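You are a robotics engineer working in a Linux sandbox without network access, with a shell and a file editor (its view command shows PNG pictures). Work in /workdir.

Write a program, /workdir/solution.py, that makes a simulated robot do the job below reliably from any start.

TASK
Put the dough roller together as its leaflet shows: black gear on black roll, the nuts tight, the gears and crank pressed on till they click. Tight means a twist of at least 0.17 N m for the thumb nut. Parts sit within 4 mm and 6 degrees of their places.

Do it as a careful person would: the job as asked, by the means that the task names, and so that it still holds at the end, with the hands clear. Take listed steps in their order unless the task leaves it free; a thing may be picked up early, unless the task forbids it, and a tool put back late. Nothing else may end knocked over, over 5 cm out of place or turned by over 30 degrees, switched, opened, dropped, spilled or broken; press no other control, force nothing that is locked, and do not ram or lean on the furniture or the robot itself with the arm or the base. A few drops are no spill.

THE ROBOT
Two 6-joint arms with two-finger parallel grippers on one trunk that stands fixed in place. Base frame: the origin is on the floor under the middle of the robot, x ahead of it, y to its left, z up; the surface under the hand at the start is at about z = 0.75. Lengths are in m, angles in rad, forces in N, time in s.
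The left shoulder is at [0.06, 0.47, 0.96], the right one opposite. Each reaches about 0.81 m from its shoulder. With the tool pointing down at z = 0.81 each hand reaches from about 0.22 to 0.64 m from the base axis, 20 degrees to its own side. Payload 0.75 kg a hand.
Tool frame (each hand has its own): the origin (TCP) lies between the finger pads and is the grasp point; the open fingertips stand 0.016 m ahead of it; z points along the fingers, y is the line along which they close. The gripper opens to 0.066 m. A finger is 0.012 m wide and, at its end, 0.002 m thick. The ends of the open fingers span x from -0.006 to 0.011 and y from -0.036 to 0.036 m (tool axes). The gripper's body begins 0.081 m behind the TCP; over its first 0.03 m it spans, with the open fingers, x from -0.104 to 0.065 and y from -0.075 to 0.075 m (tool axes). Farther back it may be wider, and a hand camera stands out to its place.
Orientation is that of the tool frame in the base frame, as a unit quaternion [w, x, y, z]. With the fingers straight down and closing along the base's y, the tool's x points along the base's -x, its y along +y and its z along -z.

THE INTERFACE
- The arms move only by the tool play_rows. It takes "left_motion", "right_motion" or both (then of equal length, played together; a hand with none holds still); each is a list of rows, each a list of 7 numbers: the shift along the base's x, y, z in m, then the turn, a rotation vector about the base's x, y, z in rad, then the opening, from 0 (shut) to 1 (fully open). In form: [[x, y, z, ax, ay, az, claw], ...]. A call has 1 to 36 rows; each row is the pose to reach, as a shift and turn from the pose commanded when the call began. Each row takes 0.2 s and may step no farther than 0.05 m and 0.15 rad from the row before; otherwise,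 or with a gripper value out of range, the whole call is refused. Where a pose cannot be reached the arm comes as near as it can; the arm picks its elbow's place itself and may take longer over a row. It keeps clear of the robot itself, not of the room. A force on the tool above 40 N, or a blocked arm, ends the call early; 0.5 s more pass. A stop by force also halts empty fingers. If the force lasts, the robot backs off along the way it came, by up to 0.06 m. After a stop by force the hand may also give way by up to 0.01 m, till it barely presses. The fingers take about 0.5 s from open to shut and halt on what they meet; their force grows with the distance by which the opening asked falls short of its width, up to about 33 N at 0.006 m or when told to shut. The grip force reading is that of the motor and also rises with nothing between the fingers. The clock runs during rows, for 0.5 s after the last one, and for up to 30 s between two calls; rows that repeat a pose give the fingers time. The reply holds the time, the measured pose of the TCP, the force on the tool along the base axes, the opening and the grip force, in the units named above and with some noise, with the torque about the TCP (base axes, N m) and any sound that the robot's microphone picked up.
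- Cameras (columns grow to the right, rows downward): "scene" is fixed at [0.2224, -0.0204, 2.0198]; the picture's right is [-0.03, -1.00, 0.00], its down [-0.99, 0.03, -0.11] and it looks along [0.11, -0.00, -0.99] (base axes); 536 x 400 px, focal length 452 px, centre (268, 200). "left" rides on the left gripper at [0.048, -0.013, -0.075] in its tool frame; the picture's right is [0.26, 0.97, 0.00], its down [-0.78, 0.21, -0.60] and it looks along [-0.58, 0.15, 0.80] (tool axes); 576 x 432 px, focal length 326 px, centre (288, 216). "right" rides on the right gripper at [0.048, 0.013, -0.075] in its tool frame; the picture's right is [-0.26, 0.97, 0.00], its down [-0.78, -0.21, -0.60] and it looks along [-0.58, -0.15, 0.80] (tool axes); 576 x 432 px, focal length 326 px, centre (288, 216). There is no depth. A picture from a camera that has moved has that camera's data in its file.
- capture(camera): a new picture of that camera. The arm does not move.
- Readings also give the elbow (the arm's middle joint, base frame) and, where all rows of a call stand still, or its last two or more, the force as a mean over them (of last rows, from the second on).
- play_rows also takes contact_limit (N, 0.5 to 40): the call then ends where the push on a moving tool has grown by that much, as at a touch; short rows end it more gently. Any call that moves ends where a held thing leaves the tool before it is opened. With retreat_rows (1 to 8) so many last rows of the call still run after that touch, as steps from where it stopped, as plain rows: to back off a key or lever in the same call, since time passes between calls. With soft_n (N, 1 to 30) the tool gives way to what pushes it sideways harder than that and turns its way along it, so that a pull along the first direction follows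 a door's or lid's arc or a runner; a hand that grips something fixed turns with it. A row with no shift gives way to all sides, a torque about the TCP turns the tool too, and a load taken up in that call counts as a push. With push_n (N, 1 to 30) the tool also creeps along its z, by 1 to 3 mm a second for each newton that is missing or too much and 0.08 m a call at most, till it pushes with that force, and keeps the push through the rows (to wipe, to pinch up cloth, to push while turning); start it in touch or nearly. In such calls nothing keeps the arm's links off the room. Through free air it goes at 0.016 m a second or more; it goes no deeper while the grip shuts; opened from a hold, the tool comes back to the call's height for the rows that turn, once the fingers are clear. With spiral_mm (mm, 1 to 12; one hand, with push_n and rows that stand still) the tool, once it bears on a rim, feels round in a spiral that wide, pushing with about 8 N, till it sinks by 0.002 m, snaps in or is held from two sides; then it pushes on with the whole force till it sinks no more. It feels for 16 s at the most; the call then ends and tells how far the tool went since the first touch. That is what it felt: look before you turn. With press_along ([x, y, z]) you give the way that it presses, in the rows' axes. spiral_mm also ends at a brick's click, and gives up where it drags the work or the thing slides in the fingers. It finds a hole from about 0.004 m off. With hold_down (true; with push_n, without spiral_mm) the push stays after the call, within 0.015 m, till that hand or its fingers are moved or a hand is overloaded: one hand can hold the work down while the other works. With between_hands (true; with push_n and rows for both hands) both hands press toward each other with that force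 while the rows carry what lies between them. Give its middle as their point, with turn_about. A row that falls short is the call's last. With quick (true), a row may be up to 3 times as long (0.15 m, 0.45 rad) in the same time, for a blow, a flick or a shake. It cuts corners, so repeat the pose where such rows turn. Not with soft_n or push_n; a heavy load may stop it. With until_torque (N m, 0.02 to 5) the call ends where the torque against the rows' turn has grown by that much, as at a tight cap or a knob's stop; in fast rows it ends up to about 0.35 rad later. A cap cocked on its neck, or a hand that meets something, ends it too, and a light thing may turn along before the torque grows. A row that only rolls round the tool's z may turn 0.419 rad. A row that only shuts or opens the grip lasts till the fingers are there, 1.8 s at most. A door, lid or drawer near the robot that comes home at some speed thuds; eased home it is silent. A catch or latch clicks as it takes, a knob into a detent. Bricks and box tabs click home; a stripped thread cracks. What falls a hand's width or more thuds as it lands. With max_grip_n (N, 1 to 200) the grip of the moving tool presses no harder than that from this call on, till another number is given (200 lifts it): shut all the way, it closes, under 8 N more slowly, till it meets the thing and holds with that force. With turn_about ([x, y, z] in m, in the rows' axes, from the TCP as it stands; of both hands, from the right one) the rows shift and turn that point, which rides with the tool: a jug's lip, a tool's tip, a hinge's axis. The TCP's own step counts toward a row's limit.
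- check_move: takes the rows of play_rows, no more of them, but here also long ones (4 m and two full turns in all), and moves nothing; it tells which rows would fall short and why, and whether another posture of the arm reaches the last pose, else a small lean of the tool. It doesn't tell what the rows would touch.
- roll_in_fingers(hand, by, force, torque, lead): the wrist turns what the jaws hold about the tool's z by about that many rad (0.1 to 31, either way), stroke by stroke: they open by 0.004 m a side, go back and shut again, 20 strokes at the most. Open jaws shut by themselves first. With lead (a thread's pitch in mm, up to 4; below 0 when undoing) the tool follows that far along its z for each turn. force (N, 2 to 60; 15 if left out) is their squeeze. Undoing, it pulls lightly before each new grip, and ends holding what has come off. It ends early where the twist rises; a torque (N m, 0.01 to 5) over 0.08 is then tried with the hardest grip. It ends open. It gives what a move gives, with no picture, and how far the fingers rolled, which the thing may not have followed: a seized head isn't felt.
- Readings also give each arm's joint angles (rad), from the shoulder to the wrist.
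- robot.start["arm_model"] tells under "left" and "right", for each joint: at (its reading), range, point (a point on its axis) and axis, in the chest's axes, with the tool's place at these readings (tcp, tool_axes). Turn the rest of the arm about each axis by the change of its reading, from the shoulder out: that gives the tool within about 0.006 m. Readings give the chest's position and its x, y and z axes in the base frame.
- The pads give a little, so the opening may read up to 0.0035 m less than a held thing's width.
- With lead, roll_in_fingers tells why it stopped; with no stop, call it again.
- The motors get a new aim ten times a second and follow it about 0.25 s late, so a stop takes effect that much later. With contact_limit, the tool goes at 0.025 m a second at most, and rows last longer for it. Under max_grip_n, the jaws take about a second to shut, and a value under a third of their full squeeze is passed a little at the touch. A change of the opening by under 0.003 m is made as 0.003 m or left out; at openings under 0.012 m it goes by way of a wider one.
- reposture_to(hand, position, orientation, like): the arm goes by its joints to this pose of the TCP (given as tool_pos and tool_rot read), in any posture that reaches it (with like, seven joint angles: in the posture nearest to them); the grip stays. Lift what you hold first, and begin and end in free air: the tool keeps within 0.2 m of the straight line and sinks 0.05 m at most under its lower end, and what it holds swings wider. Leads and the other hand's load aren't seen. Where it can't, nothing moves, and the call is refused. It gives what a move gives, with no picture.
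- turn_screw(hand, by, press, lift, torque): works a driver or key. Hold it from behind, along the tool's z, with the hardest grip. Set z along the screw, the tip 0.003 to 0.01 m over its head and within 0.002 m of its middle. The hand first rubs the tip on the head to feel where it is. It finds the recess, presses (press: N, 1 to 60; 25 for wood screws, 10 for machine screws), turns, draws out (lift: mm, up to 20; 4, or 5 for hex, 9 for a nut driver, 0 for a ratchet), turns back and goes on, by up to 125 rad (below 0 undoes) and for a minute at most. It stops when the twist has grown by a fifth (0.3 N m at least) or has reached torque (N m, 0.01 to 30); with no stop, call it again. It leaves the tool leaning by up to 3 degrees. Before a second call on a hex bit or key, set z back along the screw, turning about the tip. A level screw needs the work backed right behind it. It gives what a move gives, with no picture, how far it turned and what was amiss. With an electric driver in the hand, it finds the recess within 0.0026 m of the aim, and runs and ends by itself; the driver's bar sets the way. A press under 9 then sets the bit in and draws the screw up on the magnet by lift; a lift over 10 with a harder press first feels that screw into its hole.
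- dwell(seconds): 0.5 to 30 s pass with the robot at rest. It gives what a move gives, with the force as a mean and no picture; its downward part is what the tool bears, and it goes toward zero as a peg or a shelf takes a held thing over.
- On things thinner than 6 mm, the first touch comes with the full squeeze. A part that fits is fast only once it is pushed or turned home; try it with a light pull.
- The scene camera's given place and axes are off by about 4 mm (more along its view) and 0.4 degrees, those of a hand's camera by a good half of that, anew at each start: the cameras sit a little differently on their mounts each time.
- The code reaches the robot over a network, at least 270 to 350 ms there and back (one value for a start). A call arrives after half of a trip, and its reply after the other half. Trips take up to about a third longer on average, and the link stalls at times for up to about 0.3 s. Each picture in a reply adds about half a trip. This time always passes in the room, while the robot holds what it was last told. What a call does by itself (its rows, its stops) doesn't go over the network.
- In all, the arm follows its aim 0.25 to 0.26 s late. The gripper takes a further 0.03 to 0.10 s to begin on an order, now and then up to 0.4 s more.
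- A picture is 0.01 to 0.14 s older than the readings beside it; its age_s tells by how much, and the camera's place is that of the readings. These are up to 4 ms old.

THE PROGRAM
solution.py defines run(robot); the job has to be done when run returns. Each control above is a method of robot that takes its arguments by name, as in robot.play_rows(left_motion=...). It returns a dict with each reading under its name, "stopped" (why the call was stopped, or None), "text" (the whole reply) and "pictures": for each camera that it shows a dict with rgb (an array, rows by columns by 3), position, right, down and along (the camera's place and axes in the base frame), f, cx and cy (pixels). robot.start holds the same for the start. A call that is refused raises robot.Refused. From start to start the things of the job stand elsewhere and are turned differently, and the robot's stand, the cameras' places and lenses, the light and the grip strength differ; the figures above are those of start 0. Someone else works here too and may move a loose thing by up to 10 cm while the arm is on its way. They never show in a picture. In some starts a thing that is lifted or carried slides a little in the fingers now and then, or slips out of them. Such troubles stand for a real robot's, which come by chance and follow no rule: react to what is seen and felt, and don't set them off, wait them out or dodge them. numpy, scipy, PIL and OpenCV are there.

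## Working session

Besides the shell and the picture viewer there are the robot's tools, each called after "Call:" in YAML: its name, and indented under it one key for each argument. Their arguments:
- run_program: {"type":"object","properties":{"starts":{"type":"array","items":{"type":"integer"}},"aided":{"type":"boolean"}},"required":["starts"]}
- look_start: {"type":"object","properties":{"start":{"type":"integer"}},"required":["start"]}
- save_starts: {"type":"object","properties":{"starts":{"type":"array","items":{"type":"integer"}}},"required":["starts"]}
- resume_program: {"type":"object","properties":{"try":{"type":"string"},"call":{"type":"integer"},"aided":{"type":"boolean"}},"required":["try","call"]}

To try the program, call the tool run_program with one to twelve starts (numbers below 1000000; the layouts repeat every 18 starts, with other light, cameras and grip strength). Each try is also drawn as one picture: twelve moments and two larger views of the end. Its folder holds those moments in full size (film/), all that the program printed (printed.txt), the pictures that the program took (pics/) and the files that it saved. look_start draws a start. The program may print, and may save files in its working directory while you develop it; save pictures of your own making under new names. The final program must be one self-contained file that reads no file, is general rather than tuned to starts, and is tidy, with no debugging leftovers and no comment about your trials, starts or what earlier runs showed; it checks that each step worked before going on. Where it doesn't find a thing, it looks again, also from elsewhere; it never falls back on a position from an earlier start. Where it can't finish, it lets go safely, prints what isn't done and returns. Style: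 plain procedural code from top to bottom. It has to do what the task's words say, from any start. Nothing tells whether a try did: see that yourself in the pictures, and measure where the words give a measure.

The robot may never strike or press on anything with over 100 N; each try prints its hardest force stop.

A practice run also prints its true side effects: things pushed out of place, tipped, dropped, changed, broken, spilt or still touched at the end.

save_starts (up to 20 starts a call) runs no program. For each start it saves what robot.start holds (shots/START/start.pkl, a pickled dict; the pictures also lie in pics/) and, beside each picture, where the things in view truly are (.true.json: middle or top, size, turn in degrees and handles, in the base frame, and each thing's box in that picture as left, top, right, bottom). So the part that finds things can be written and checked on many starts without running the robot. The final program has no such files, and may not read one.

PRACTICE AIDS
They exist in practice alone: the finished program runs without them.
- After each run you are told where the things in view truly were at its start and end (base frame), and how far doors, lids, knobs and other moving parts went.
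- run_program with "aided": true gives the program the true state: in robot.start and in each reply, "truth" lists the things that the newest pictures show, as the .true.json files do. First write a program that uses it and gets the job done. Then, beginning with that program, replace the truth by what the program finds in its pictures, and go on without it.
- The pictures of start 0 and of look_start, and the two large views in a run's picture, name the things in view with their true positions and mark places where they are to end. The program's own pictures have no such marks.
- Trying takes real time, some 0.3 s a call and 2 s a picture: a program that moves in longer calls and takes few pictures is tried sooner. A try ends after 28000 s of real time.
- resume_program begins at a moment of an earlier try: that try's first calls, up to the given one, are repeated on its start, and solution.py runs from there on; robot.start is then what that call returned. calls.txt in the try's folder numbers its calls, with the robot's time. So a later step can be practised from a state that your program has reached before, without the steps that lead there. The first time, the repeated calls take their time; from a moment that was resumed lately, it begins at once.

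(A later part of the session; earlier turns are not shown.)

```bash
cd /workdir; cat src/40_vision.py src/45_calibration.py
```

```text
# ---------------------------------------------------------------- pictures

THINGS = []
CASTS = {}
SCENE_CALIBRATION = np.zeros(6)
DIRECTIONS = unit([(np.cos(2.39996 * k) * np.sqrt(1 - z * z), np.sin(2.39996 * k) * np.sqrt(1 - z * z), z)
                   for k, z in enumerate(np.linspace(-0.995, 0.995, 200))])


def project(view, points):
    """Pixels and depths of points in the base frame."""
    P = (points - view['T'][:3, 3]) @ view['T'][:3, :3]
    return P[..., :2] / np.maximum(P[..., 2:], 1e-3) * view['f'] + view['centre'], P[..., 2]


def pixels(image, uv):
    uv = np.asarray(uv, np.float32)
    grid = uv if uv.ndim == 3 else uv[None]
    return cv2.remap(image, grid, None, cv2.INTER_LINEAR).reshape(uv.shape[:-1] + image.shape[2:])


def in_sight(view, points):
    """Whether points lie in the part of the picture that the robot itself leaves free."""
    uv, depth = project(view, points)
    ij = np.clip(uv + 0.5, 0, np.array(view['free'].shape[::-1]) - 1).astype(int)
    return (view['free'][ij[..., 1], ij[..., 0]] > 0) & (depth > 0.02)


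def finger_poses(tool, width):
    """The second finger is the mirror image of the first."""
    return [tool @ np.diag([1, s, 1, 1]) @ pose((0, width / 2, 0)) for s in (1, -1)]


def paint_over(view, image, points, margin):
    """Blanks the convex outline of some points."""
    uv, depth = project(view, points)
    if np.sum(depth > 0.004) > 2:
        hull = cv2.convexHull(np.clip(uv[depth > 0.004], -5000, 5000).round().astype(np.int32))
        cv2.fillConvexPoly(image, hull, 0)
        cv2.polylines(image, [hull], True, 0, 2 * margin + 1)


def place_view(view):
    """Works out the camera's true pose and which pixels the robot itself leaves free."""
    arm = view['arm']
    view['free'] = np.pad(np.full(view['size'] - 6, 255, np.uint8), 3)
    if arm:
        tool, finger = tool_pose(arm, view['joints'][arm['hand']]), KINDS['finger']
        view['T'] = tool @ arm['mount']
        for T in finger_poses(tool, view['width']):
            for solid in range(2):
                paint_over(view, view['free'], apply(T, finger['edge'][finger['source'][:, 0] == solid]), 3)
    else:
        view['T'] = nudged(view['given'], SCENE_CALIBRATION)
    for other in ARMS.values():
        if other is not arm:
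            q = view['joints'][other['hand']]
            centres, radii = arm_balls(other, q + joint_error(other, q))
            for (u, v), depth, radius in zip(*project(view, centres), radii):
                if depth > radius + 0.02 and abs(u) + abs(v) < 5000:
                    cv2.circle(view['free'], (int(u), int(v)), int(1.1 * view['f'] * radius / depth), 0, -1)


def make_view(camera, picture):
    """A picture with its colour cast taken out, and where it was taken from."""
    arm = ARMS.get(camera)
    view = dict(arm=arm, f=picture['f'], centre=np.array([picture['cx'], picture['cy']]) - 0.5, given=camera_as_given(picture),
                size=np.array(picture['rgb'].shape[:2]), spread=(1.5 * MM, 0.0015))
    if arm:
        arm['q'] = joints_at(arm, arm['q'], view['given'] @ inv(arm['given mount']), np.array([3e-3] + [5e-5] * 3 + [2e-4] * 3))
        view.update(width=arm['width'], spread=(0.7 * MM, 0.003))
    view['joints'] = {hand: ARMS[hand]['q'] for hand in ARMS}
    place_view(view)
    rgb = picture['rgb'].astype(np.float32) + 8
    logs = np.log(cv2.blur(rgb, (4, 4))[::4, ::4][view['free'][::4, ::4] > 0])
    tints, cast = logs - logs.mean(1, keepdims=True), CASTS.get(camera, np.zeros(3))
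    for window in (0.12, 0.07) if camera in CASTS else (0.25, 0.12, 0.07):
        grey = (norm(tints - cast) < window) & (logs.mean(1) > 4.2)
        cast = np.median(tints[grey], 0) if grey.sum() > 200 else cast
    CASTS.setdefault(camera, cast)
    view['image'] = np.clip(cv2.GaussianBlur(np.sqrt(rgb / np.exp(cast)) * 15, (0, 0), 0.7) + 0.5, 0, 255).astype(np.uint8)
    view['level'] = np.exp(np.percentile(logs.mean(1), 65))
    return view


def arm_balls(arm, q):
    """Balls that roughly fill the arm and its gripper."""
    T, P, _ = chain(arm, q)
    shares = np.linspace(0, 1, 7)[:, None]
    links = [P[..., None, a, :] * (1 - shares) + P[..., None, b, :] * shares for a, b in ((1, 2), (2, 4))]
    hand = np.array([(0, 0, -0.15, 1), (0, 0.045, -0.09, 1), (0, -0.045, -0.09, 1), (0.04, 0, -0.09, 1), (-0.065, 0, -0.125, 1),
                     (0, 0.03, -0.04, 1), (0, -0.03, -0.04, 1), (0, 0, -0.01, 1)])
    return np.concatenate(links + [hand @ np.swapaxes(T[..., :3, :], -1, -2)], -2), np.r_[[0.055] * 7, [0.045] * 12, [0.04] * 3]


def colour_share(view, samples, colour):
    """How far (0 to 1) samples of the picture show this colour."""
    def ramp(x, none, full):
        return np.clip((x - none) / (full - none), 0, 1)

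    def hue_near(middle, width):
        return ramp(np.abs((hue - middle + 180) % 360 - 180), 1.4 * width, 0.7 * width)
    rgb = np.maximum((samples.astype(np.float32).reshape(-1, 1, 3) / 15) ** 2 - 5, 1) / np.float32(view['level'])
    hue, saturation, value = np.moveaxis(cv2.cvtColor(rgb, cv2.COLOR_RGB2HSV).reshape(samples.shape), -1, 0)
    if colour == 'teal':
        return hue_near(168, 25) * ramp(saturation, 0.1, 0.25)
    if colour == 'red':
        return hue_near(2, 14) * ramp(saturation, 0.35, 0.5)
    if colour == 'yellow':
        return hue_near(44, 14) * ramp(saturation, 0.55, 0.72)
    if colour == 'wood':
        return hue_near(33, 14) * ramp(saturation, 0.15, 0.3) * ramp(saturation, 0.75, 0.6)
    if colour == 'black':
        return ramp(value, 0.7, 0.4) * ramp(saturation, 0.45, 0.3)
    if colour == 'white':
        return ramp(value, 0.9, 1.3) * ramp(saturation, 0.3, 0.18)
    return ramp(saturation, 0.3, 0.15)


def edge_strength(slope):
    return slope ** 2 / (slope ** 2 + 2.5 ** 2)


def unblocked(view, points, others):
    """Whether the camera has a free sight of each point, past the robot and past other things."""
    free, eye = in_sight(view, points), view['T'][:3, 3]
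    for thing in others:
        back, shape = inv(thing['T']), thing['shape']
        rays, towards = unit(points - eye), apply(thing['T'], shape['middle']) - eye
        near = free & (norm(np.cross(rays, towards)) < shape['radius'])
        if near.any():
            free[near] = ~hidden(shape, apply(back, points[near]), apply(back, eye))
    return free


# ---------------------------------------------------------------- searching a picture for a shape

def evenly(index, count):
    return index[np.linspace(0, len(index) - 1, count).astype(int)] if len(index) else np.zeros(count, int)


def colour_probes(shape, eye, edges, margin):
    """Points that should show the shape's main colour, and points just beside its outline that should not."""
    skin = np.flatnonzero((shape['colour'] == shape['tint']) & (np.sum(shape['normal'] * unit(eye - shape['skin']), 1) > 0.25))
    skin = shape['skin'][evenly(skin, 120)]
    edges = evenly(edges, 80)
    across = unit(np.cross(shape['tangent'][edges], eye - shape['edge'][edges])) * margin
    beside = np.vstack([shape['edge'][edges] + across, shape['edge'][edges] - across])
    far = beside + unit(beside - eye) * 2 * shape['radius']
    return skin[evenly(np.flatnonzero(~hidden(shape, skin, eye)), 40)], beside[evenly(np.flatnonzero(~hidden(shape, far, eye)), 30)]


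def probes(shape, direction):
    """What to look for from one of the set directions: 90 edge points, their ways, 40 points inside and 30 outside."""
    if direction not in shape['probes']:
        eye = shape['middle'] + DIRECTIONS[direction] * max(0.3, 3 * shape['radius'])
        index, outline = visible_edges(shape, eye)
        ways = unit(np.cross(shape['tangent'][index], DIRECTIONS[direction]))
        shares = np.cumsum((1 + outline) * norm(np.cross(shape['tangent'][index], DIRECTIONS[direction]))
                           / np.sqrt(np.sum(np.abs(ways @ ways.T) > 0.85, 1) + 5))
        edges = index[np.searchsorted(shares, (np.arange(90) + 0.5) / 90 * shares[-1])]
        inside, outside = colour_probes(shape, eye, index[outline], max(3 * MM, 0.12 * shape['radius']))
        shape['probes'][direction] = np.vstack([shape['edge'][edges], inside, outside,
                                                shape['edge'][edges] + MM * shape['tangent'][edges]]).astype(np.float32)
    return shape['probes'][direction]


def evidence_maps(view, near, size, colour):
    """The picture as the virtual camera near sees it: eight maps of edges by their direction, and one of the colour."""
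    grid = np.stack(np.meshgrid(np.arange(size), np.arange(size)), -1)
    rays = np.dstack([(grid - near['centre']) / near['f'], np.ones((size, size))])
    uv = project(view, apply(near['T'], rays))[0]
    shrink = view['f'] / near['f']
    image = pixels(cv2.GaussianBlur(view['image'], (0, 0), 0.3 * shrink) if shrink > 1.5 else view['image'], uv).astype(np.float32)
    free = cv2.erode(pixels(view['free'], uv), np.ones((3, 3))) > 200
    dx, dy = cv2.Sobel(image, -1, 1, 0) / 8, cv2.Sobel(image, -1, 0, 1) / 8
    xx, xy, yy = (dx * dx).mean(2), (dx * dy).mean(2), (dy * dy).mean(2)
    strength, angle = edge_strength(np.sqrt(np.hypot(xx - yy, 2 * xy))) * free, np.arctan2(2 * xy, xx - yy)
    maps = []
    for k in range(8):
        edges = cv2.GaussianBlur(cv2.dilate(strength * np.maximum(-np.cos(angle - k * np.pi / 4), 0) ** 2, np.ones((2, 2)), anchor=(0, 0)), (0, 0), 0.9)
        edges = cv2.blur(edges, (2, 2))
        maps.append(edges - 0.7 * cv2.blur(edges, (15, 15)) + 0.1 * ~free)
    maps.append(np.where(free, cv2.GaussianBlur(colour_share(view, image, colour), (0, 0), 0.8), 0.5))
    return np.array(maps, np.float32)


def scan(view, shape, guesses, reach, count):
    """The best of many guessed poses, each tried at all shifts across the line of sight up to reach: [(score, pose)]."""
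    eye = view['T'][:3, 3]
    middles = guesses[:, :3, :] @ np.r_[shape['middle'], 1]
    along, distance = unit(middles.mean(0) - eye), norm(middles - eye).min()
    across = unit(np.cross(view['T'][:3, 1], along))
    pixel = max(distance / view['f'], shape['radius'] / (28 if shape['radius'] < 0.1 else 60))
    shift = int(reach / pixel) + 1
    half = int(1.3 * shape['radius'] / pixel) + 4
    near = dict(T=pose(eye, np.c_[across, np.cross(along, across), along]), f=distance / pixel, centre=np.full(2, half + shift))
    maps = evidence_maps(view, near, 2 * (half + shift) + 1, shape['tint'])
    windows = np.lib.stride_tricks.sliding_window_view(maps, (2 * shift + 1,) * 2, (1, 2))
    weight = 0.3 if shape['tint'] in ('steel', 'white') else 0.6
    weights = np.r_[[1 / 90] * 90, [weight / 40] * 40, [-weight / 30] * 30].astype(np.float32)
    directions = np.argmax(np.einsum('nji,nj->ni', guesses[:, :3, :3], eye - middles) @ DIRECTIONS.T, 1)
    found = []
    for direction in np.unique(directions):
        batch = guesses[directions == direction]
        uv = project(near, probes(shape, direction) @ np.swapaxes(batch[:, :3, :3], 1, 2) + batch[:, None, :3, 3])[0]
        ways = uv[:, 160:] - uv[:, :90]
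        channels = np.c_[np.round(np.arctan2(ways[..., 1], ways[..., 0]) / (np.pi / 8)).astype(int) % 8, np.full((len(batch), 70), 8)]
        corners = np.clip(np.round(uv[:, :160]).astype(int) - shift, 0, 2 * half)
        for T, channel, corner in zip(batch, channels, corners):
            scores = weights @ windows[channel, corner[:, 1], corner[:, 0]].reshape(160, -1)
            found.append((scores.max(), T, np.array(divmod(scores.argmax(), 2 * shift + 1))[::-1] - shift))
    best = []
    for score, T, offset in sorted(found, key=lambda f: -f[0])[:40 * count]:
        T = nudged(T, np.r_[0, 0, 0, np.cross(along, unit(near['T'][:3, :3] @ np.r_[offset / near['f'], 1]))], eye)
        if len(best) < count and all(mismatch(shape, T, other) > 4 * pixel for _, other in best):
            best.append((score, T))
    return best


def aligned(shape, T, like):
    """Of the poses that look the same as T, the one nearest to like."""
    if shape['round_about'] is not None:
        a, b = like[:3, :3] @ shape['round_about'], T[:3, :3] @ shape['round_about']
        axis = np.cross(a, b)
        return pose(T[:3, 3], turn(unit(axis + 1e-9 * like[:3, 1]) * np.arctan2(norm(axis), a @ b)) @ like[:3, :3])
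    if shape['twofold'] and np.sum(T[:3, :2] * like[:3, :2]) < 0:
        return T @ np.diag([-1, -1, 1, 1])
    return T


def mismatch(shape, T, other):
    """How far the shape's corners lie apart between two poses, at the most."""
    return norm(apply(aligned(shape, T, other), shape['corners']) - apply(other, shape['corners'])).max()


# ---------------------------------------------------------------- fitting a shape's edges to pictures

def edges_in_view(view, shape, T, others):
    eye = apply(inv(T), view['T'][:3, 3])
    index, outline = visible_edges(shape, eye)
    keep = unblocked(view, apply(T, shape['edge'][index]), others)
    keep &= norm(np.cross(shape['tangent'][index], unit(eye - shape['edge'][index]))) > 0.25
    index, outline = index[keep], outline[keep]
    gap = np.median(norm(np.diff(project(view, apply(T, shape['edge'][index]))[0], axis=0))) if len(index) > 1 else 3
    pick = evenly(np.arange(len(index)), min(len(index), 500, int(len(index) * gap / 3) + 1)) if len(index) else []
    return index[pick], outline[pick]


def edge_matches(view, shape, T, index, reach):
    """For each edge sample: the three strongest edges across it (offset, weight), and how it moves with the pose."""
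    points = apply(T, shape['edge'][index])
    uv, depth = project(view, points)
    along = unit(project(view, points + shape['tangent'][index] @ T[:3, :3].T * 1e-4)[0] - uv)
    across = along[:, ::-1] * (-1, 1)
    steps = np.arange(-reach - 1, reach + 1.1, 0.5)
    grid = uv[:, None] + across[:, None] * steps[:, None]
    profile = sum(pixels(view['image'], grid + k * along[:, None]).astype(np.float32) for k in (-1.5, 0, 1.5)) / 3
    slope = np.sqrt(np.mean((profile[:, 2:] - profile[:, :-2]) ** 2, 2)) * (pixels(view['free'], grid[:, 1:-1]) > 0)
    before, here, after = slope[:, :-2], slope[:, 1:-1], slope[:, 2:]
    weights = np.where((here > before) & (here >= after), edge_strength(here) * (0.3 + 0.7 * here / (here.max(1, keepdims=True) + 1e-6)), 0)
    offsets = steps[2:-2] + np.clip(0.25 * (before - after) / np.minimum(before - 2 * here + after, -1e-6), -0.5, 0.5)
    best = np.argsort(-weights, 1)[:, :3]
    push = np.c_[across, -np.sum(across * (uv - view['centre']), 1) / view['f']] * (view['f'] / depth[:, None]) @ view['T'][:3, :3].T
    return np.take_along_axis(offsets, best, 1), np.take_along_axis(weights, best, 1), np.c_[push, np.cross(points - T[:3, 3], push)]


def lever(pivot, point):
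    """Turns a nudge about the pivot into the same nudge about the point."""
    L = np.eye(6)
    L[:3, 3:] = np.cross(point - pivot, np.eye(3))
    return L


def camera_doubt(view, point, scale=1):
    """Covariance of a pose at this point that comes from the doubt about the camera's own pose."""
    L = lever(view['T'][:3, 3], point)
    return L @ np.diag(np.repeat(view['spread'], 3) ** 2) @ L.T * scale ** 2


def belief(spreads, R=np.eye(3)):
    """The information matrix of a pose with these spreads (three shifts, three turns) along the axes R."""
    A = np.kron(np.eye(2), R)
    return A @ np.diag(np.array(spreads, float) ** -2) @ A.T


def fit(views, shape, T, prior, reaches=(6, 4, 3, 2), others=(), doubt=1, expected=None):
    """Refines a pose on the edges in some views. Each view may see it a little shifted, as its camera's pose is not exact."""
    expected = T if expected is None else expected
    seen, n = [T] * len(views), len(views)
    links = [np.linalg.inv(camera_doubt(view, T[:3, 3], doubt)) for view in views]
    for step, reach in enumerate(reaches):
        if step % 2 == 0:
            samples = [edges_in_view(view, shape, S, others)[0] for view, S in zip(views, seen)]
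        matches = [edge_matches(view, shape, S, index, reach) if len(index) > 4 else None for view, S, index in zip(views, seen, samples)]
        base, pull = np.zeros((n + 1, 6, n + 1, 6)), np.zeros((n + 1, 6))
        base[n, :, n], pull[n] = prior + sum(links), prior @ difference(expected, T)
        for k, link in enumerate(links):
            base[k, :, k], base[k, :, n], base[n, :, k] = link, -link, -link
            pull[k] = link @ difference(T, seen[k])
            pull[n] -= pull[k]
        x = np.zeros((n + 1, 6))
        for width in np.maximum(reach * np.array([0.6, 0.45, 0.3, 0.25]), 0.7):
            H, g, informations = base.copy(), pull.copy(), np.zeros((n, 6, 6))
            for k, match in enumerate(matches):
                if match:
                    offsets, weights, J = match
                    shares = weights * np.exp(-0.5 * ((offsets - (J @ x[k])[:, None]) / width) ** 2)
                    shares *= 0.4 / (shares.sum(1, keepdims=True) + 0.3)
                    informations[k] = J.T * shares.sum(1) @ J
                    H[k, :, k] += informations[k]
                    g[k] += J.T @ np.sum(shares * offsets, 1)
            x = np.linalg.solve(H.reshape(6 * n + 6, -1), g.ravel()).reshape(-1, 6)
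        T, seen = nudged(T, x[n]), [nudged(S, move) for S, move in zip(seen, x)]
    hits = [np.max(m[1] * np.exp(-0.5 * (m[0] - (m[2] @ move)[:, None]) ** 2), 1) if m else np.zeros(0) for m, move in zip(matches, x)]
    return dict(T=T, seen=seen, informations=informations, counts=np.array([len(h) for h in hits]),
                edges=np.array([h.mean() if len(h) else 0 for h in hits]))


def colour_fit(view, shape, T, others):
    """How much of the shape's colour lies inside its outline, and how much beside it."""
    eye = apply(inv(T), view['T'][:3, 3])
    index, outline = visible_edges(shape, eye)
    shares = []
    for points in colour_probes(shape, eye, index[outline], 3.5 * norm(eye) / view['f']):
        points = apply(T, points)
        points = points[unblocked(view, points, others)]
        shares.append(colour_share(view, pixels(view['image'], project(view, points)[0]), shape['tint']).mean() if len(points) > 3 else 0.5)
    return shares


# ---------------------------------------------------------------- calibration

LYING_FLAT = [0.05, 0.05, 0.3 * MM, 0.0005, 0.0005, 0.3]


def find_mount(arm, views):
    """Finds where the camera sits on its gripper, from the outline of the fingers in the mean of some pictures."""
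    tips = make_shape(mirrored([KINDS['finger']['solids'][0] + EY * views[0]['width'] / 2], 1), 1)
    image = np.mean([view['image'] for view in views], 0, np.float32)
    view = dict(views[0], image=image, T=arm['mount'], free=np.full(views[0]['size'], 255, np.uint8), spread=(1e-5, 1e-4))
    view['free'][260:] = view['free'][:, :4] = view['free'][:, -4:] = 0
    index, outline = edges_in_view(view, tips, np.eye(4), ())
    index = index[outline & (tips['edge'][index, 2] > -0.028)]
    edge, eye = tips['edge'][index], arm['mount'][:3, 3]
    outward = unit(np.cross(tips['tangent'][index], eye - edge)) * 0.7 * MM
    outward *= np.sign(np.sum(outward * tips['sides'][index].sum(1), 1))[:, None]
    shifts = (np.indices((13, 9, 13)).reshape(3, -1).T - (6, 4, 6)) * 1.2 * MM
    outside, inside = (pixels(image.mean(2), project(view, edge + s * outward + shifts[:, None])[0]) for s in (1, -1))
    contrast = np.mean(np.clip(outside - inside, -30, 30) * (inside > 0), 1)
    found = fit([view], tips, pose(shifts[contrast.argmax()]), belief([0.003] * 3 + [0.003] * 3), (6, 4, 3, 2))
    arm['mount'] = inv(found['T']) @ arm['mount']
    for view in views:
        place_view(view)


def sightings_of(thing, views, found, least=0.3):
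    return [dict(thing=thing, view=view, in_camera=inv(view['T']) @ seen, information=information)
            for view, seen, information, edges, count in zip(views, found['seen'], found['informations'], found['edges'], found['counts'])
            if edges > least and count > 25]


def calibrate(sightings, views):
    """Adjusts both arms' errors, the scene camera and the landmarks' poses till all sightings agree."""
    landmarks = list({id(s['thing']): s['thing'] for s in sightings}.values())
    slots = {id(thing): 54 + 6 * k for k, thing in enumerate(landmarks)}
    for tolerance in (1e5, 1e3, 100, 20, 10, 10):
        spreads = np.r_[CALIBRATION_SPREAD, CALIBRATION_SPREAD, 0.004, 0.004, 0.008, [0.007] * 3, LYING_FLAT * len(landmarks)]
        levels = [np.r_[0, 0, t['T'][2, 3] - TABLE_Z, np.cross(EZ, t['T'][:3, 2])] for t in landmarks]
        H = np.diag(spreads ** -2)
        g = -H @ np.concatenate([ARMS['left']['calibration'], ARMS['right']['calibration'], SCENE_CALIBRATION] + levels)
        for s in sightings:
            view, arm, J = s['view'], s['view']['arm'], np.zeros((6, len(g)))
            if arm:
                q = view['joints'][arm['hand']]
                tool, load = tool_pose(arm, q), gravity_load(arm, q)
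                seen = tool @ arm['mount'] @ s['in_camera']
                by_joint, first = jacobian(arm, q + joint_error(arm, q), seen[:3, 3]), 12 + 12 * arm['side']
                J[:, first:first + 24] = np.c_[by_joint, by_joint * load, by_joint * np.tanh(load / 0.05),
                                               lever(tool[:3, 3], seen[:3, 3]) @ np.kron(np.eye(2), tool[:3, :3])]
            else:
                seen = nudged(view['given'], SCENE_CALIBRATION) @ s['in_camera']
                J[:, 48:54] = lever(view['T'][:3, 3], seen[:3, 3])
            J[:, slots[id(s['thing'])] + np.arange(6)] = -np.eye(6)
            gap = difference(s['thing']['T'], seen)
            W = s['information'] @ np.linalg.inv(np.eye(6) + camera_doubt(view, seen[:3, 3]) @ s['information'])
            s['misfit'] = gap @ W @ gap
            W /= 1 + s['misfit'] / tolerance
            H += J.T @ W @ J
            g += J.T @ W @ gap
        x = np.linalg.solve(H, g)
        ARMS['left']['calibration'] += x[:24]
        ARMS['right']['calibration'] += x[24:48]
        SCENE_CALIBRATION[:] += x[48:54]
        for thing in landmarks:
            thing['T'] = nudged(thing['T'], x[slots[id(thing)]:][:6])
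    for view in views:
        place_view(view)


def sight_frame(frame, view):
    """Finds the frame in a picture whose camera's pose is only roughly known."""
    eye, middle = view['T'][:3, 3], apply(frame['T'], frame['shape']['middle'])
    guesses = np.array([nudged(frame['T'], np.r_[(middle - eye) * farther, unit(middle - eye) * roll], middle)
                        for roll in np.linspace(-0.15, 0.15, 9) for farther in (-0.08, -0.04, 0, 0.04, 0.08)])
    fits = [fit([view], frame['shape'], T, belief([0.02] * 3 + [0.06] * 3), (9, 7, 5, 4, 3, 2))
            for _, T in scan(view, frame['shape'], guesses, 0.08, 3)]
    return sightings_of(frame, [view], max(fits, key=lambda found: found['edges'][0]))
```

```bash
cd /workdir; cat src/50_finding.py src/55_clearance.py
```

```text
# ---------------------------------------------------------------- finding things on the table

SURE = 0.55
CELL = 0.003
MAP = np.stack(np.meshgrid(np.arange(0.2, 1.0, CELL), np.arange(-0.8, 0.65, CELL), [0.765], indexing='ij'), -1)[:, :, 0].astype(np.float32)


def things_named(*names):
    return [thing for thing in THINGS if thing['shape']['name'] in names]


def all_but(thing):
    return [other for other in THINGS if other is not thing]


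def middle_of(thing):
    return apply(thing['T'], thing['shape']['middle'])


def lying_at(point, yaw):
    return poses(np.r_[point[:2], TABLE_Z], turns(2, yaw))


def floor_under(points):
    """The height of the table, a board or the frame's base under each point."""
    height = np.full(np.shape(points)[:-1], TABLE_Z)
    for thing in things_named('rack board', 'gear board', 'frame'):
        corner = thing['shape']['solids'][0].max((0, 1))
        height[np.all(np.abs(apply(inv(thing['T']), points)[..., :2]) < corner[:2], -1)] = TABLE_Z + corner[2]
    return height


def upright_turn(up):
    """The turn that brings this direction of a shape upward."""
    axis = np.cross(up, EZ)
    return turn(unit(axis + 1e-9 * EX) * np.arctan2(norm(axis), up @ EZ))


def resting_turns(shape):
    """All the ways in which a loose thing may be turned."""
    ups = []
    for rest in shape['rests']:
        for tilt in np.radians((0,) + shape['tilts']):
            for a in np.linspace(0, 2 * np.pi, 1 if tilt == 0 else 8, endpoint=False):
                up = upright_turn(rest).T @ (np.sin(tilt) * np.cos(a), np.sin(tilt) * np.sin(a), np.cos(tilt))
                axis = shape['round_about']
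                gaps = [norm(up - u) if axis is None else abs(np.arccos(up @ axis * 0.9999) - np.arccos(u @ axis * 0.9999)) for u in ups]
                gaps += [norm(up * (-1, -1, 1) - u) for u in ups if shape['twofold']]
                if min(gaps, default=1) > 0.7 * np.radians(shape['tilts'][0]):
                    ups.append(up)
    yaws = turns(2, np.radians(np.arange(0, 360, shape['yaw_step'])))
    return np.concatenate([yaws @ upright_turn(up) for up in ups])


def resting_poses(shape, turned, eye, spot, floor):
    """The shape turned in these ways, resting on the floor, with its middle on the line from the eye to the spot."""
    heights = floor - ((shape['corners'] - shape['middle']) @ turned[:, 2].T).min(0)
    middles = eye + (spot - eye) * ((heights - eye[2]) / (spot[2] - eye[2]))[:, None]
    return poses(middles - turned @ shape['middle'], turned)


def settled(shape, T):
    """The pose put right by what is known of lying things: they touch what they lie on, and mostly lie flat."""
    rest = shape['rests'][np.argmax(shape['rests'] @ T[2, :3])]
    if shape['round_about'] is not None and abs(T[2, :3] @ shape['round_about']) < 0.7:
        rest = unit(T[2, :3] * (1 - shape['round_about']))
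    points = np.vstack([shape['corners'], shape['edge']])
    if rest @ T[2, :3] > np.cos(0.09) and np.ptp(floor_under(apply(T, points))) == 0:
        T = nudged(T, np.r_[0, 0, 0, np.cross(T[:3, :3] @ rest, EZ)], apply(T, shape['middle']))
    points = apply(T, points)
    height = (points[:, 2] - floor_under(points)).min()
    return shifted(T, -height * EZ) if -0.005 < height < 0.003 else T


def unexplained(view, colour, known):
    """Where the picture shows this colour (for steel: sharp edges) outside the things already known."""
    image, free = view['image'], view['free'].copy()
    if colour in ('steel', 'white'):
        slope = np.hypot(cv2.Sobel(image, cv2.CV_32F, 1, 0), cv2.Sobel(image, cv2.CV_32F, 0, 1)).mean(2) / 8
        share = cv2.dilate(edge_strength(slope / 2), np.ones((3, 3))) * cv2.dilate(colour_share(view, image, 'steel'), np.ones((3, 3)))
    else:
        share = colour_share(view, image, colour)
    for thing in known:
        for k, solid in enumerate(thing['shape']['solids']):
            corners = apply(thing['T'], solid)
            if thing['shape']['tint'] != 'wood':
                paint_over(view, free, corners.reshape(-1, 3), 3)
            elif colour in ('steel', 'white'):
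                for side in range(4):
                    paint_over(view, free, (corners if k else corners[:, [side - 1, side]]).reshape(-1, 3), 3)
    return share, free


def clues(views, shape, count, known, margin=0.006):
    """The spots on the table that look most like this kind of thing."""
    total, weight = 0, 0.02
    for view in views:
        share, free = unexplained(view, shape['tint'], known)
        uv, depth = project(view, MAP)
        rays = view['T'][:3, 3] - MAP
        sharpness = (pixels(free, uv) > 200) * (depth > 0.02) * np.minimum(MM * view['f'] / norm(rays), 1) * unit(rays)[..., 2] ** 4
        total, weight = total + sharpness * pixels(share, uv), weight + sharpness
    evidence = (total / weight * on_table(MAP, margin)).astype(np.float32)
    evidence = cv2.GaussianBlur(evidence, (0, 0), min(0.45 * shape['radius'], 0.05) / CELL)
    spots = []
    for _ in range(count):
        peak = np.unravel_index(evidence.argmax(), evidence.shape)
        if evidence[peak] > 0.04:
            spots.append(MAP[peak].astype(float))
            evidence[norm(MAP - MAP[peak]) < 0.9 * shape['radius'] + 0.005] = 0
    return spots


def on_table(points, margin):
    x, y = points[..., 0] - TABLE['near'], points[..., 1] - TABLE['right']
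    return (x > margin) & (x < TABLE['depth'] - margin) & (y > margin) & (y < TABLE['length'] - margin)


def best_views(views, spot, radius, count):
    """The views that show a spot best, each from another side than the ones before it."""
    around = spot + radius * np.c_[circle(0.8, sides=8), np.full(8, 0.2)]
    rays = [view['T'][:3, 3] - spot for view in views]
    merits = np.array([unblocked(view, around, things_named('frame', 'leaflet', 'cover')).mean() ** 2 * view['f'] / norm(ray) * unit(ray)[2]
                       for view, ray in zip(views, rays)])
    chosen = []
    while len(chosen) < count and merits.max() > 20:
        k = merits.argmax()
        chosen.append(views[k])
        merits *= np.clip(norm(unit(rays) - unit(rays[k])) / 0.4, 0.3, 1)
        merits[k] = 0
    return chosen


def judge(views, shape, found, others):
    """Adds to a fit how well edges and colour bear it out."""
    shares = found['counts'] / max(found['counts'].sum(), 1)
    inside, beside = shares @ [colour_fit(view, shape, seen, others) for view, seen in zip(views, found['seen'])]
    colour = 0.4 + 0.6 * inside - 0.1 * beside if shape['tint'] == 'steel' else inside - 0.5 * beside
    found['quality'] = (shares @ found['edges']) * (0.5 + 0.5 * colour) * min(1, found['counts'].sum() / 30)
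    return found


def rack_places(name):
    """Where on the boards this kind of thing is kept."""
    places = {'drive roll': [('rack board', (-26.3, -125.6, 29), 0)], 'idler roll': [('rack board', (-26.3, -63.6, 29), 0)],
              'white gear': [('gear board', (69, -5, 25), 0)], 'black gear': [('gear board', (129, -5, 25), 0)]}
    slots = [('rack board', (0, y, 8), yaw) for y in (35.2, 120.2) for yaw in (0, np.pi)] * (name in ('guard', 'chute'))
    return [things_named(board)[0]['T'] @ pose(np.array(place) * MM, turn(yaw * EZ)) for board, place, yaw in places.get(name, slots)]


def examine(views, shape, spot, reach, others, guesses=()):
    """The pose near a spot in which this kind of thing fits the views best. Likely poses may be given to be tried as well."""
    views = best_views(views, spot, shape['radius'], 4)
    if not views:
        return dict(quality=0)
    if 'turned' not in shape:
        shape['turned'] = resting_turns(shape)
    floor = floor_under(spot[None])[0]
    guesses = list(guesses) + [T for T in rack_places(shape['name']) if norm((apply(T, shape['middle']) - spot)[:2]) < 0.05]
    for view, count in zip(views, (4, 3)):
        eye = view['T'][:3, 3]
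        for _, T in scan(view, shape, resting_poses(shape, shape['turned'], eye, spot, floor), reach, count):
            guesses.append(resting_poses(shape, T[None, :3, :3], eye, apply(T, shape['middle']), floor)[0])

    def refined(T, views, reaches):
        found = judge(views, shape, fit(views, shape, T, belief([0.01] * 3 + [0.25] * 3), reaches, others, 1.5), others)
        corners = apply(found['T'], shape['corners'])
        height = (corners[:, 2] - floor_under(corners)).min()
        found['quality'] *= np.interp(height, (-0.012, -0.005, 0.012, 0.04), (0.6, 1, 1, 0.7))
        return found
    fits = sorted([refined(T, views[:3], (9, 6, 4, 3)) for T in guesses], key=lambda found: -found['quality'])
    return dict(max([refined(found['T'], views, (5, 4, 3, 2)) for found in fits[:2]], key=lambda found: found['quality']), views=views)


def find(views, name, wanted=1, others=THINGS):
    """The best places for so many things of a kind."""
    shape, fits = KINDS[name], []
    racked = [apply(T, shape['middle']) for T in rack_places(name)[::2]]
    spots = clues(views, shape, wanted + 3, others)
    for spot in racked + spots if len(racked) == 1 else spots[:1] + racked + spots[1:]:
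        if sum(found['quality'] > SURE for found in fits) >= wanted:
            break
        reach = 0.008 + 0.4 * shape['radius']
        found = examine(views, shape, spot, reach, others)
        if 0.25 < found['quality'] < SURE:
            found = max(found, examine(views, shape, apply(found['T'], shape['middle']), reach, others), key=lambda f: f['quality'])
        twins = [f for f in fits if found['quality'] > 0 and norm(apply(f['T'], shape['middle']) - apply(found['T'], shape['middle'])) < 0.015]
        if found['quality'] > max([f['quality'] for f in twins], default=0):
            fits = [f for f in fits if all(f is not twin for twin in twins)] + [found]
    return sorted(fits, key=lambda found: -found['quality'])[:wanted]


def find_table(views):
    """The table's near edge and its right end, where the wall is: the lines across which the pictures change most."""
    def line_score(points, across):
        total, count = 0, 1
        for view in views:
            a, b = (pixels(view['image'], project(view, points + s * across)[0]).astype(np.float32) for s in (-1, 1))
            seen = in_sight(view, points - across) & in_sight(view, points + across) & (norm(points - view['T'][:3, 3]) < (0.7 if view['arm'] else 3))
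            total, count = total + np.sum(seen * edge_strength(norm(a - b) / 5), 1), count + seen.sum(1)
        return total / (count + 20)
    xs, ys = np.arange(0.2, 0.42, MM), np.arange(-0.8, -0.55, MM)
    near = line_score(np.stack(np.broadcast_arrays(xs[:, None], np.linspace(-0.58, 0.4, 100), TABLE_Z), -1), 0.002 * EX)
    TABLE['near'] = xs[cv2.blur(near, (1, 3)).argmax()]
    ends = np.stack(np.broadcast_arrays(TABLE['near'] + np.linspace(0.02, 0.7, 70), ys[:, None], TABLE_Z), -1)
    right = line_score(ends, 0.002 * EY) + line_score(ends + TABLE['length'] * EY, 0.002 * EY)
    TABLE['right'] = ys[cv2.blur(right, (1, 3)).argmax()]


def find_landmark(scene, name, spot, reach, yaws):
    """Finds a big thing that stands flat on the table, near a spot of the scene picture."""
    shape = KINDS[name]
    guesses = lying_at(spot, np.radians(np.arange(-90 - yaws, -89 + yaws, shape['yaw_step'])))
    fits = []
    for _, T in scan(scene, shape, guesses, reach, 3):
        T = resting_poses(shape, T[None, :3, :3], scene['T'][:3, 3], apply(T, shape['middle']), TABLE_Z)[0]
        T = lying_at(T[:3, 3], np.arctan2(T[1, 0], T[0, 0]))
        fits.append(judge([scene], shape, fit([scene], shape, T, belief(LYING_FLAT), (7, 5, 3, 2), doubt=3), ()))
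    found = max(fits, key=lambda f: f['quality'])
    THINGS.append(dict(shape=shape, T=found['T'], state='fixed', quality=found['quality']))
    return THINGS[-1]


# ---------------------------------------------------------------- keeping clear of things

TIP = 0.0166
OPEN = 0.066
# A finger's section at some places along the tool's z: z, x from, x to, y from, y to (y counted from half the opening).
FINGER = np.array([(-81, -21, 21, 3, 24), (-58.1, -21, 21, 3, 24), (-58, -32, 28, 6, 30), (-45, -32, 28, 6, 30),
                   (-30, -20.9, 16.9, 5.4, 24.3), (16.6, -1.7, 8.1, 0, 1.64)]) * MM
BODY = np.array([[(-42, -75, -110), (25, 75, -81)], [(25, -36, -110), (66, 36, -72)], [(-104, -35, -152), (40, 35, -98)],
                 [(-34, -34, -215), (34, 34, -110)]]) * MM


def hand_points(width):
    """Points on the fingers (the first 48) and on the gripper's body, in tool axes."""
    fingers = [(x, s * (y + width / 2), row[0]) for row in FINGER[::-1] for s in (1, -1) for x in row[1:3] for y in row[3:]]
    shares = np.indices((3, 3, 2)).reshape(3, -1).T / (2, 2, 1)
    return np.vstack([fingers] + [low + shares * (high - low) for low, high in BODY])


def hand_gap(points, width):
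    """About how far each point (tool axes) lies from the gripper. The body counts as a little bigger than it is."""
    x, y, z = points[..., 0], np.abs(points[..., 1]) - width / 2, points[..., 2]
    x0, x1, y0, y1 = (np.interp(z, FINGER[:, 0], FINGER[:, k]) for k in range(1, 5))
    gap = np.maximum.reduce([0.93 * (x0 - x), 0.97 * (x - x1), y0 - y, 0.9 * (y - y1), z - TIP, FINGER[0, 0] - z])
    for low, high in BODY:
        gap = np.minimum(gap, np.maximum(low - points, points - high).max(-1) - 0.003)
    return gap


def room_gap(points):
    """How far points lie from the table, the boards, the wall, the leaflet and the robot's own platform."""
    gap = np.minimum.reduce([points[..., 2] - floor_under(points), points[..., 1] - TABLE['right'] - 0.002,
                             np.maximum(points[..., 0] - 0.19, points[..., 2] - 0.845)])
    for thing in things_named('leaflet'):
        gap = np.minimum(gap, depth_outside(thing['shape'], apply(inv(thing['T']), points).reshape(-1, 3)).reshape(gap.shape) - 0.012)
    return gap


def cloud_of(shape):
    """Points about 3 mm apart on a shape, without the flat top of a board."""
    if 'cloud' not in shape:
        points = np.vstack([shape['edge'], shape['skin']])
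        points = points[points[:, 2] > {'rack board': 8.1 * MM, 'gear board': 8.1 * MM, 'frame': 11.6 * MM}.get(shape['name'], -1)]
        shape['cloud'] = points[np.unique(np.floor(points / 0.003), axis=0, return_index=True)[1]]
    return shape['cloud']


def obstacles(*ignored):
    """Points on all things that stand or lie on the table."""
    return np.vstack([np.zeros((1, 3))] + [apply(thing['T'], cloud_of(thing['shape'])) for thing in THINGS if thing['state'] != 'held'
                                           and thing['shape']['name'] != 'leaflet' and all(thing is not other for other in ignored)])


def other_arm(arm):
    return ARMS['left' if arm['hand'] == 'right' else 'right']


def nearby(cloud, points, margin):
    return cloud[np.all((cloud > points.min(0) - margin) & (cloud < points.max(0) + margin), 1)]


def hand_room(tools, width, cloud, enough=0.03):
    """The least gap between the gripper and the things round it, at each tool pose. The fingertips may come closest."""
    placed = hand_points(width) @ np.swapaxes(tools[:, :3, :3], 1, 2) + tools[:, None, :3, 3]
    gaps = (room_gap(placed) + np.r_[[0.003] * 8, [0] * 40, [-0.004] * 72]).min(1)
    for k in range(len(tools) if len(cloud) else 0):
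        gaps[k] = min(gaps[k], hand_gap(apply(inv(tools[k]), nearby(cloud, placed[k], enough)), width).min(initial=enough))
    return gaps


def arm_room(arm, qs, alone=False):
    """The least gap between the arm's links and the room or the robot itself, at each posture."""
    balls, radii = arm_balls(arm, qs + joint_error(arm, qs))
    gaps = (room_gap(balls[:, 3:14]) - radii[3:14]).min(1)
    own = np.maximum(norm(balls[:, 13:, :2] - arm['shoulder'][:2]) - 0.11, balls[:, 13:, 2] - 1.02) - radii[13:]
    gaps = np.minimum(gaps, own.min(1))
    if not alone:
        other = other_arm(arm)
        theirs = arm_balls(other, other['q'] + joint_error(other, other['q']))[0]
        gaps = np.minimum(gaps, (norm(balls[:, :, None] - theirs) - radii - radii[:, None]).min((1, 2)))
    return gaps


def clearance(arm, qs, width, cloud):
    """The least gap at each posture between the arm, with what it holds, and all else. A load has to stay over the table."""
    qs = np.reshape(qs, (-1, 6))
    tools = tool_pose(arm, qs)
    gaps = np.minimum(hand_room(tools, width, cloud), arm_room(arm, qs))
    if arm['held']:
        shape = arm['held']['shape']
        for k, T in enumerate(tools @ arm['held']['in hand']):
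            corners = apply(T, shape['corners'])
            gaps[k] = min(gaps[k], room_gap(corners).min(), apply(T, shape['middle'])[0] - TABLE['near'] + 0.01,
                          depth_outside(shape, apply(inv(T), nearby(cloud, corners, 0.03)[::3])).min(initial=0.03))
    return gaps


def joint_line(a, b, step=0.06):
    return a + np.linspace(0, 1, int(np.abs((b - a) * (1, 1, 1, 0.6, 0.6, 0.4)).max() / step) + 2)[:, None] * (b - a)


def route(arm, goal, width):
    """Corners of a way through free air, by joints, from where the arm is to the goal; None if there is none."""
    cloud, start = obstacles(), arm['q']
    ends = clearance(arm, [start, goal], width, cloud) - 0.002

    def is_free(a, b):
        qs = joint_line(a, b)
        needed = np.minimum(0.022, np.min(ends + 0.04 * norm((qs[:, None] - [start, goal])[..., :5]), 1))
        return all(np.all(clearance(arm, qs[k::4], width, cloud) > needed[k::4]) for k in (2, 0, 1, 3) if k < len(qs))
    if is_free(start, goal):
        return [goal]
    rng = np.random.default_rng(0)
    raised = np.array([0, -1, 0.3, 0, 0.3, 0])
    for amount in (0.15, 0.3, 0.5):
        for corners in ([(start + goal) / 2 + amount * raised], [start + amount * raised, goal + amount * raised]):
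            corners = list(np.clip(corners, LOW + 0.15, HIGH - 0.08)) + [goal]
            if all(is_free(a, b) for a, b in zip([start] + corners, corners)):
                return corners
    trees = [[start]], [[goal]]
    for attempt in range(150):
        mine, theirs = trees[attempt % 2], trees[1 - attempt % 2]
        branch = mine[rng.integers(len(mine))]
        corner = np.clip(branch[-1] + rng.uniform(0, 0.4) * raised + rng.normal(0, rng.uniform(0.05, 0.5), 6), LOW + 0.15, HIGH - 0.08)
        if is_free(branch[-1], corner):
            mine.append(branch + [corner])
            for other in sorted(theirs, key=lambda b: norm(b[-1] - corner))[:2]:
                if is_free(corner, other[-1]):
                    way = mine[-1] + other[::-1]
                    return (way[::-1] if attempt % 2 else way)[1:]
    return None
```

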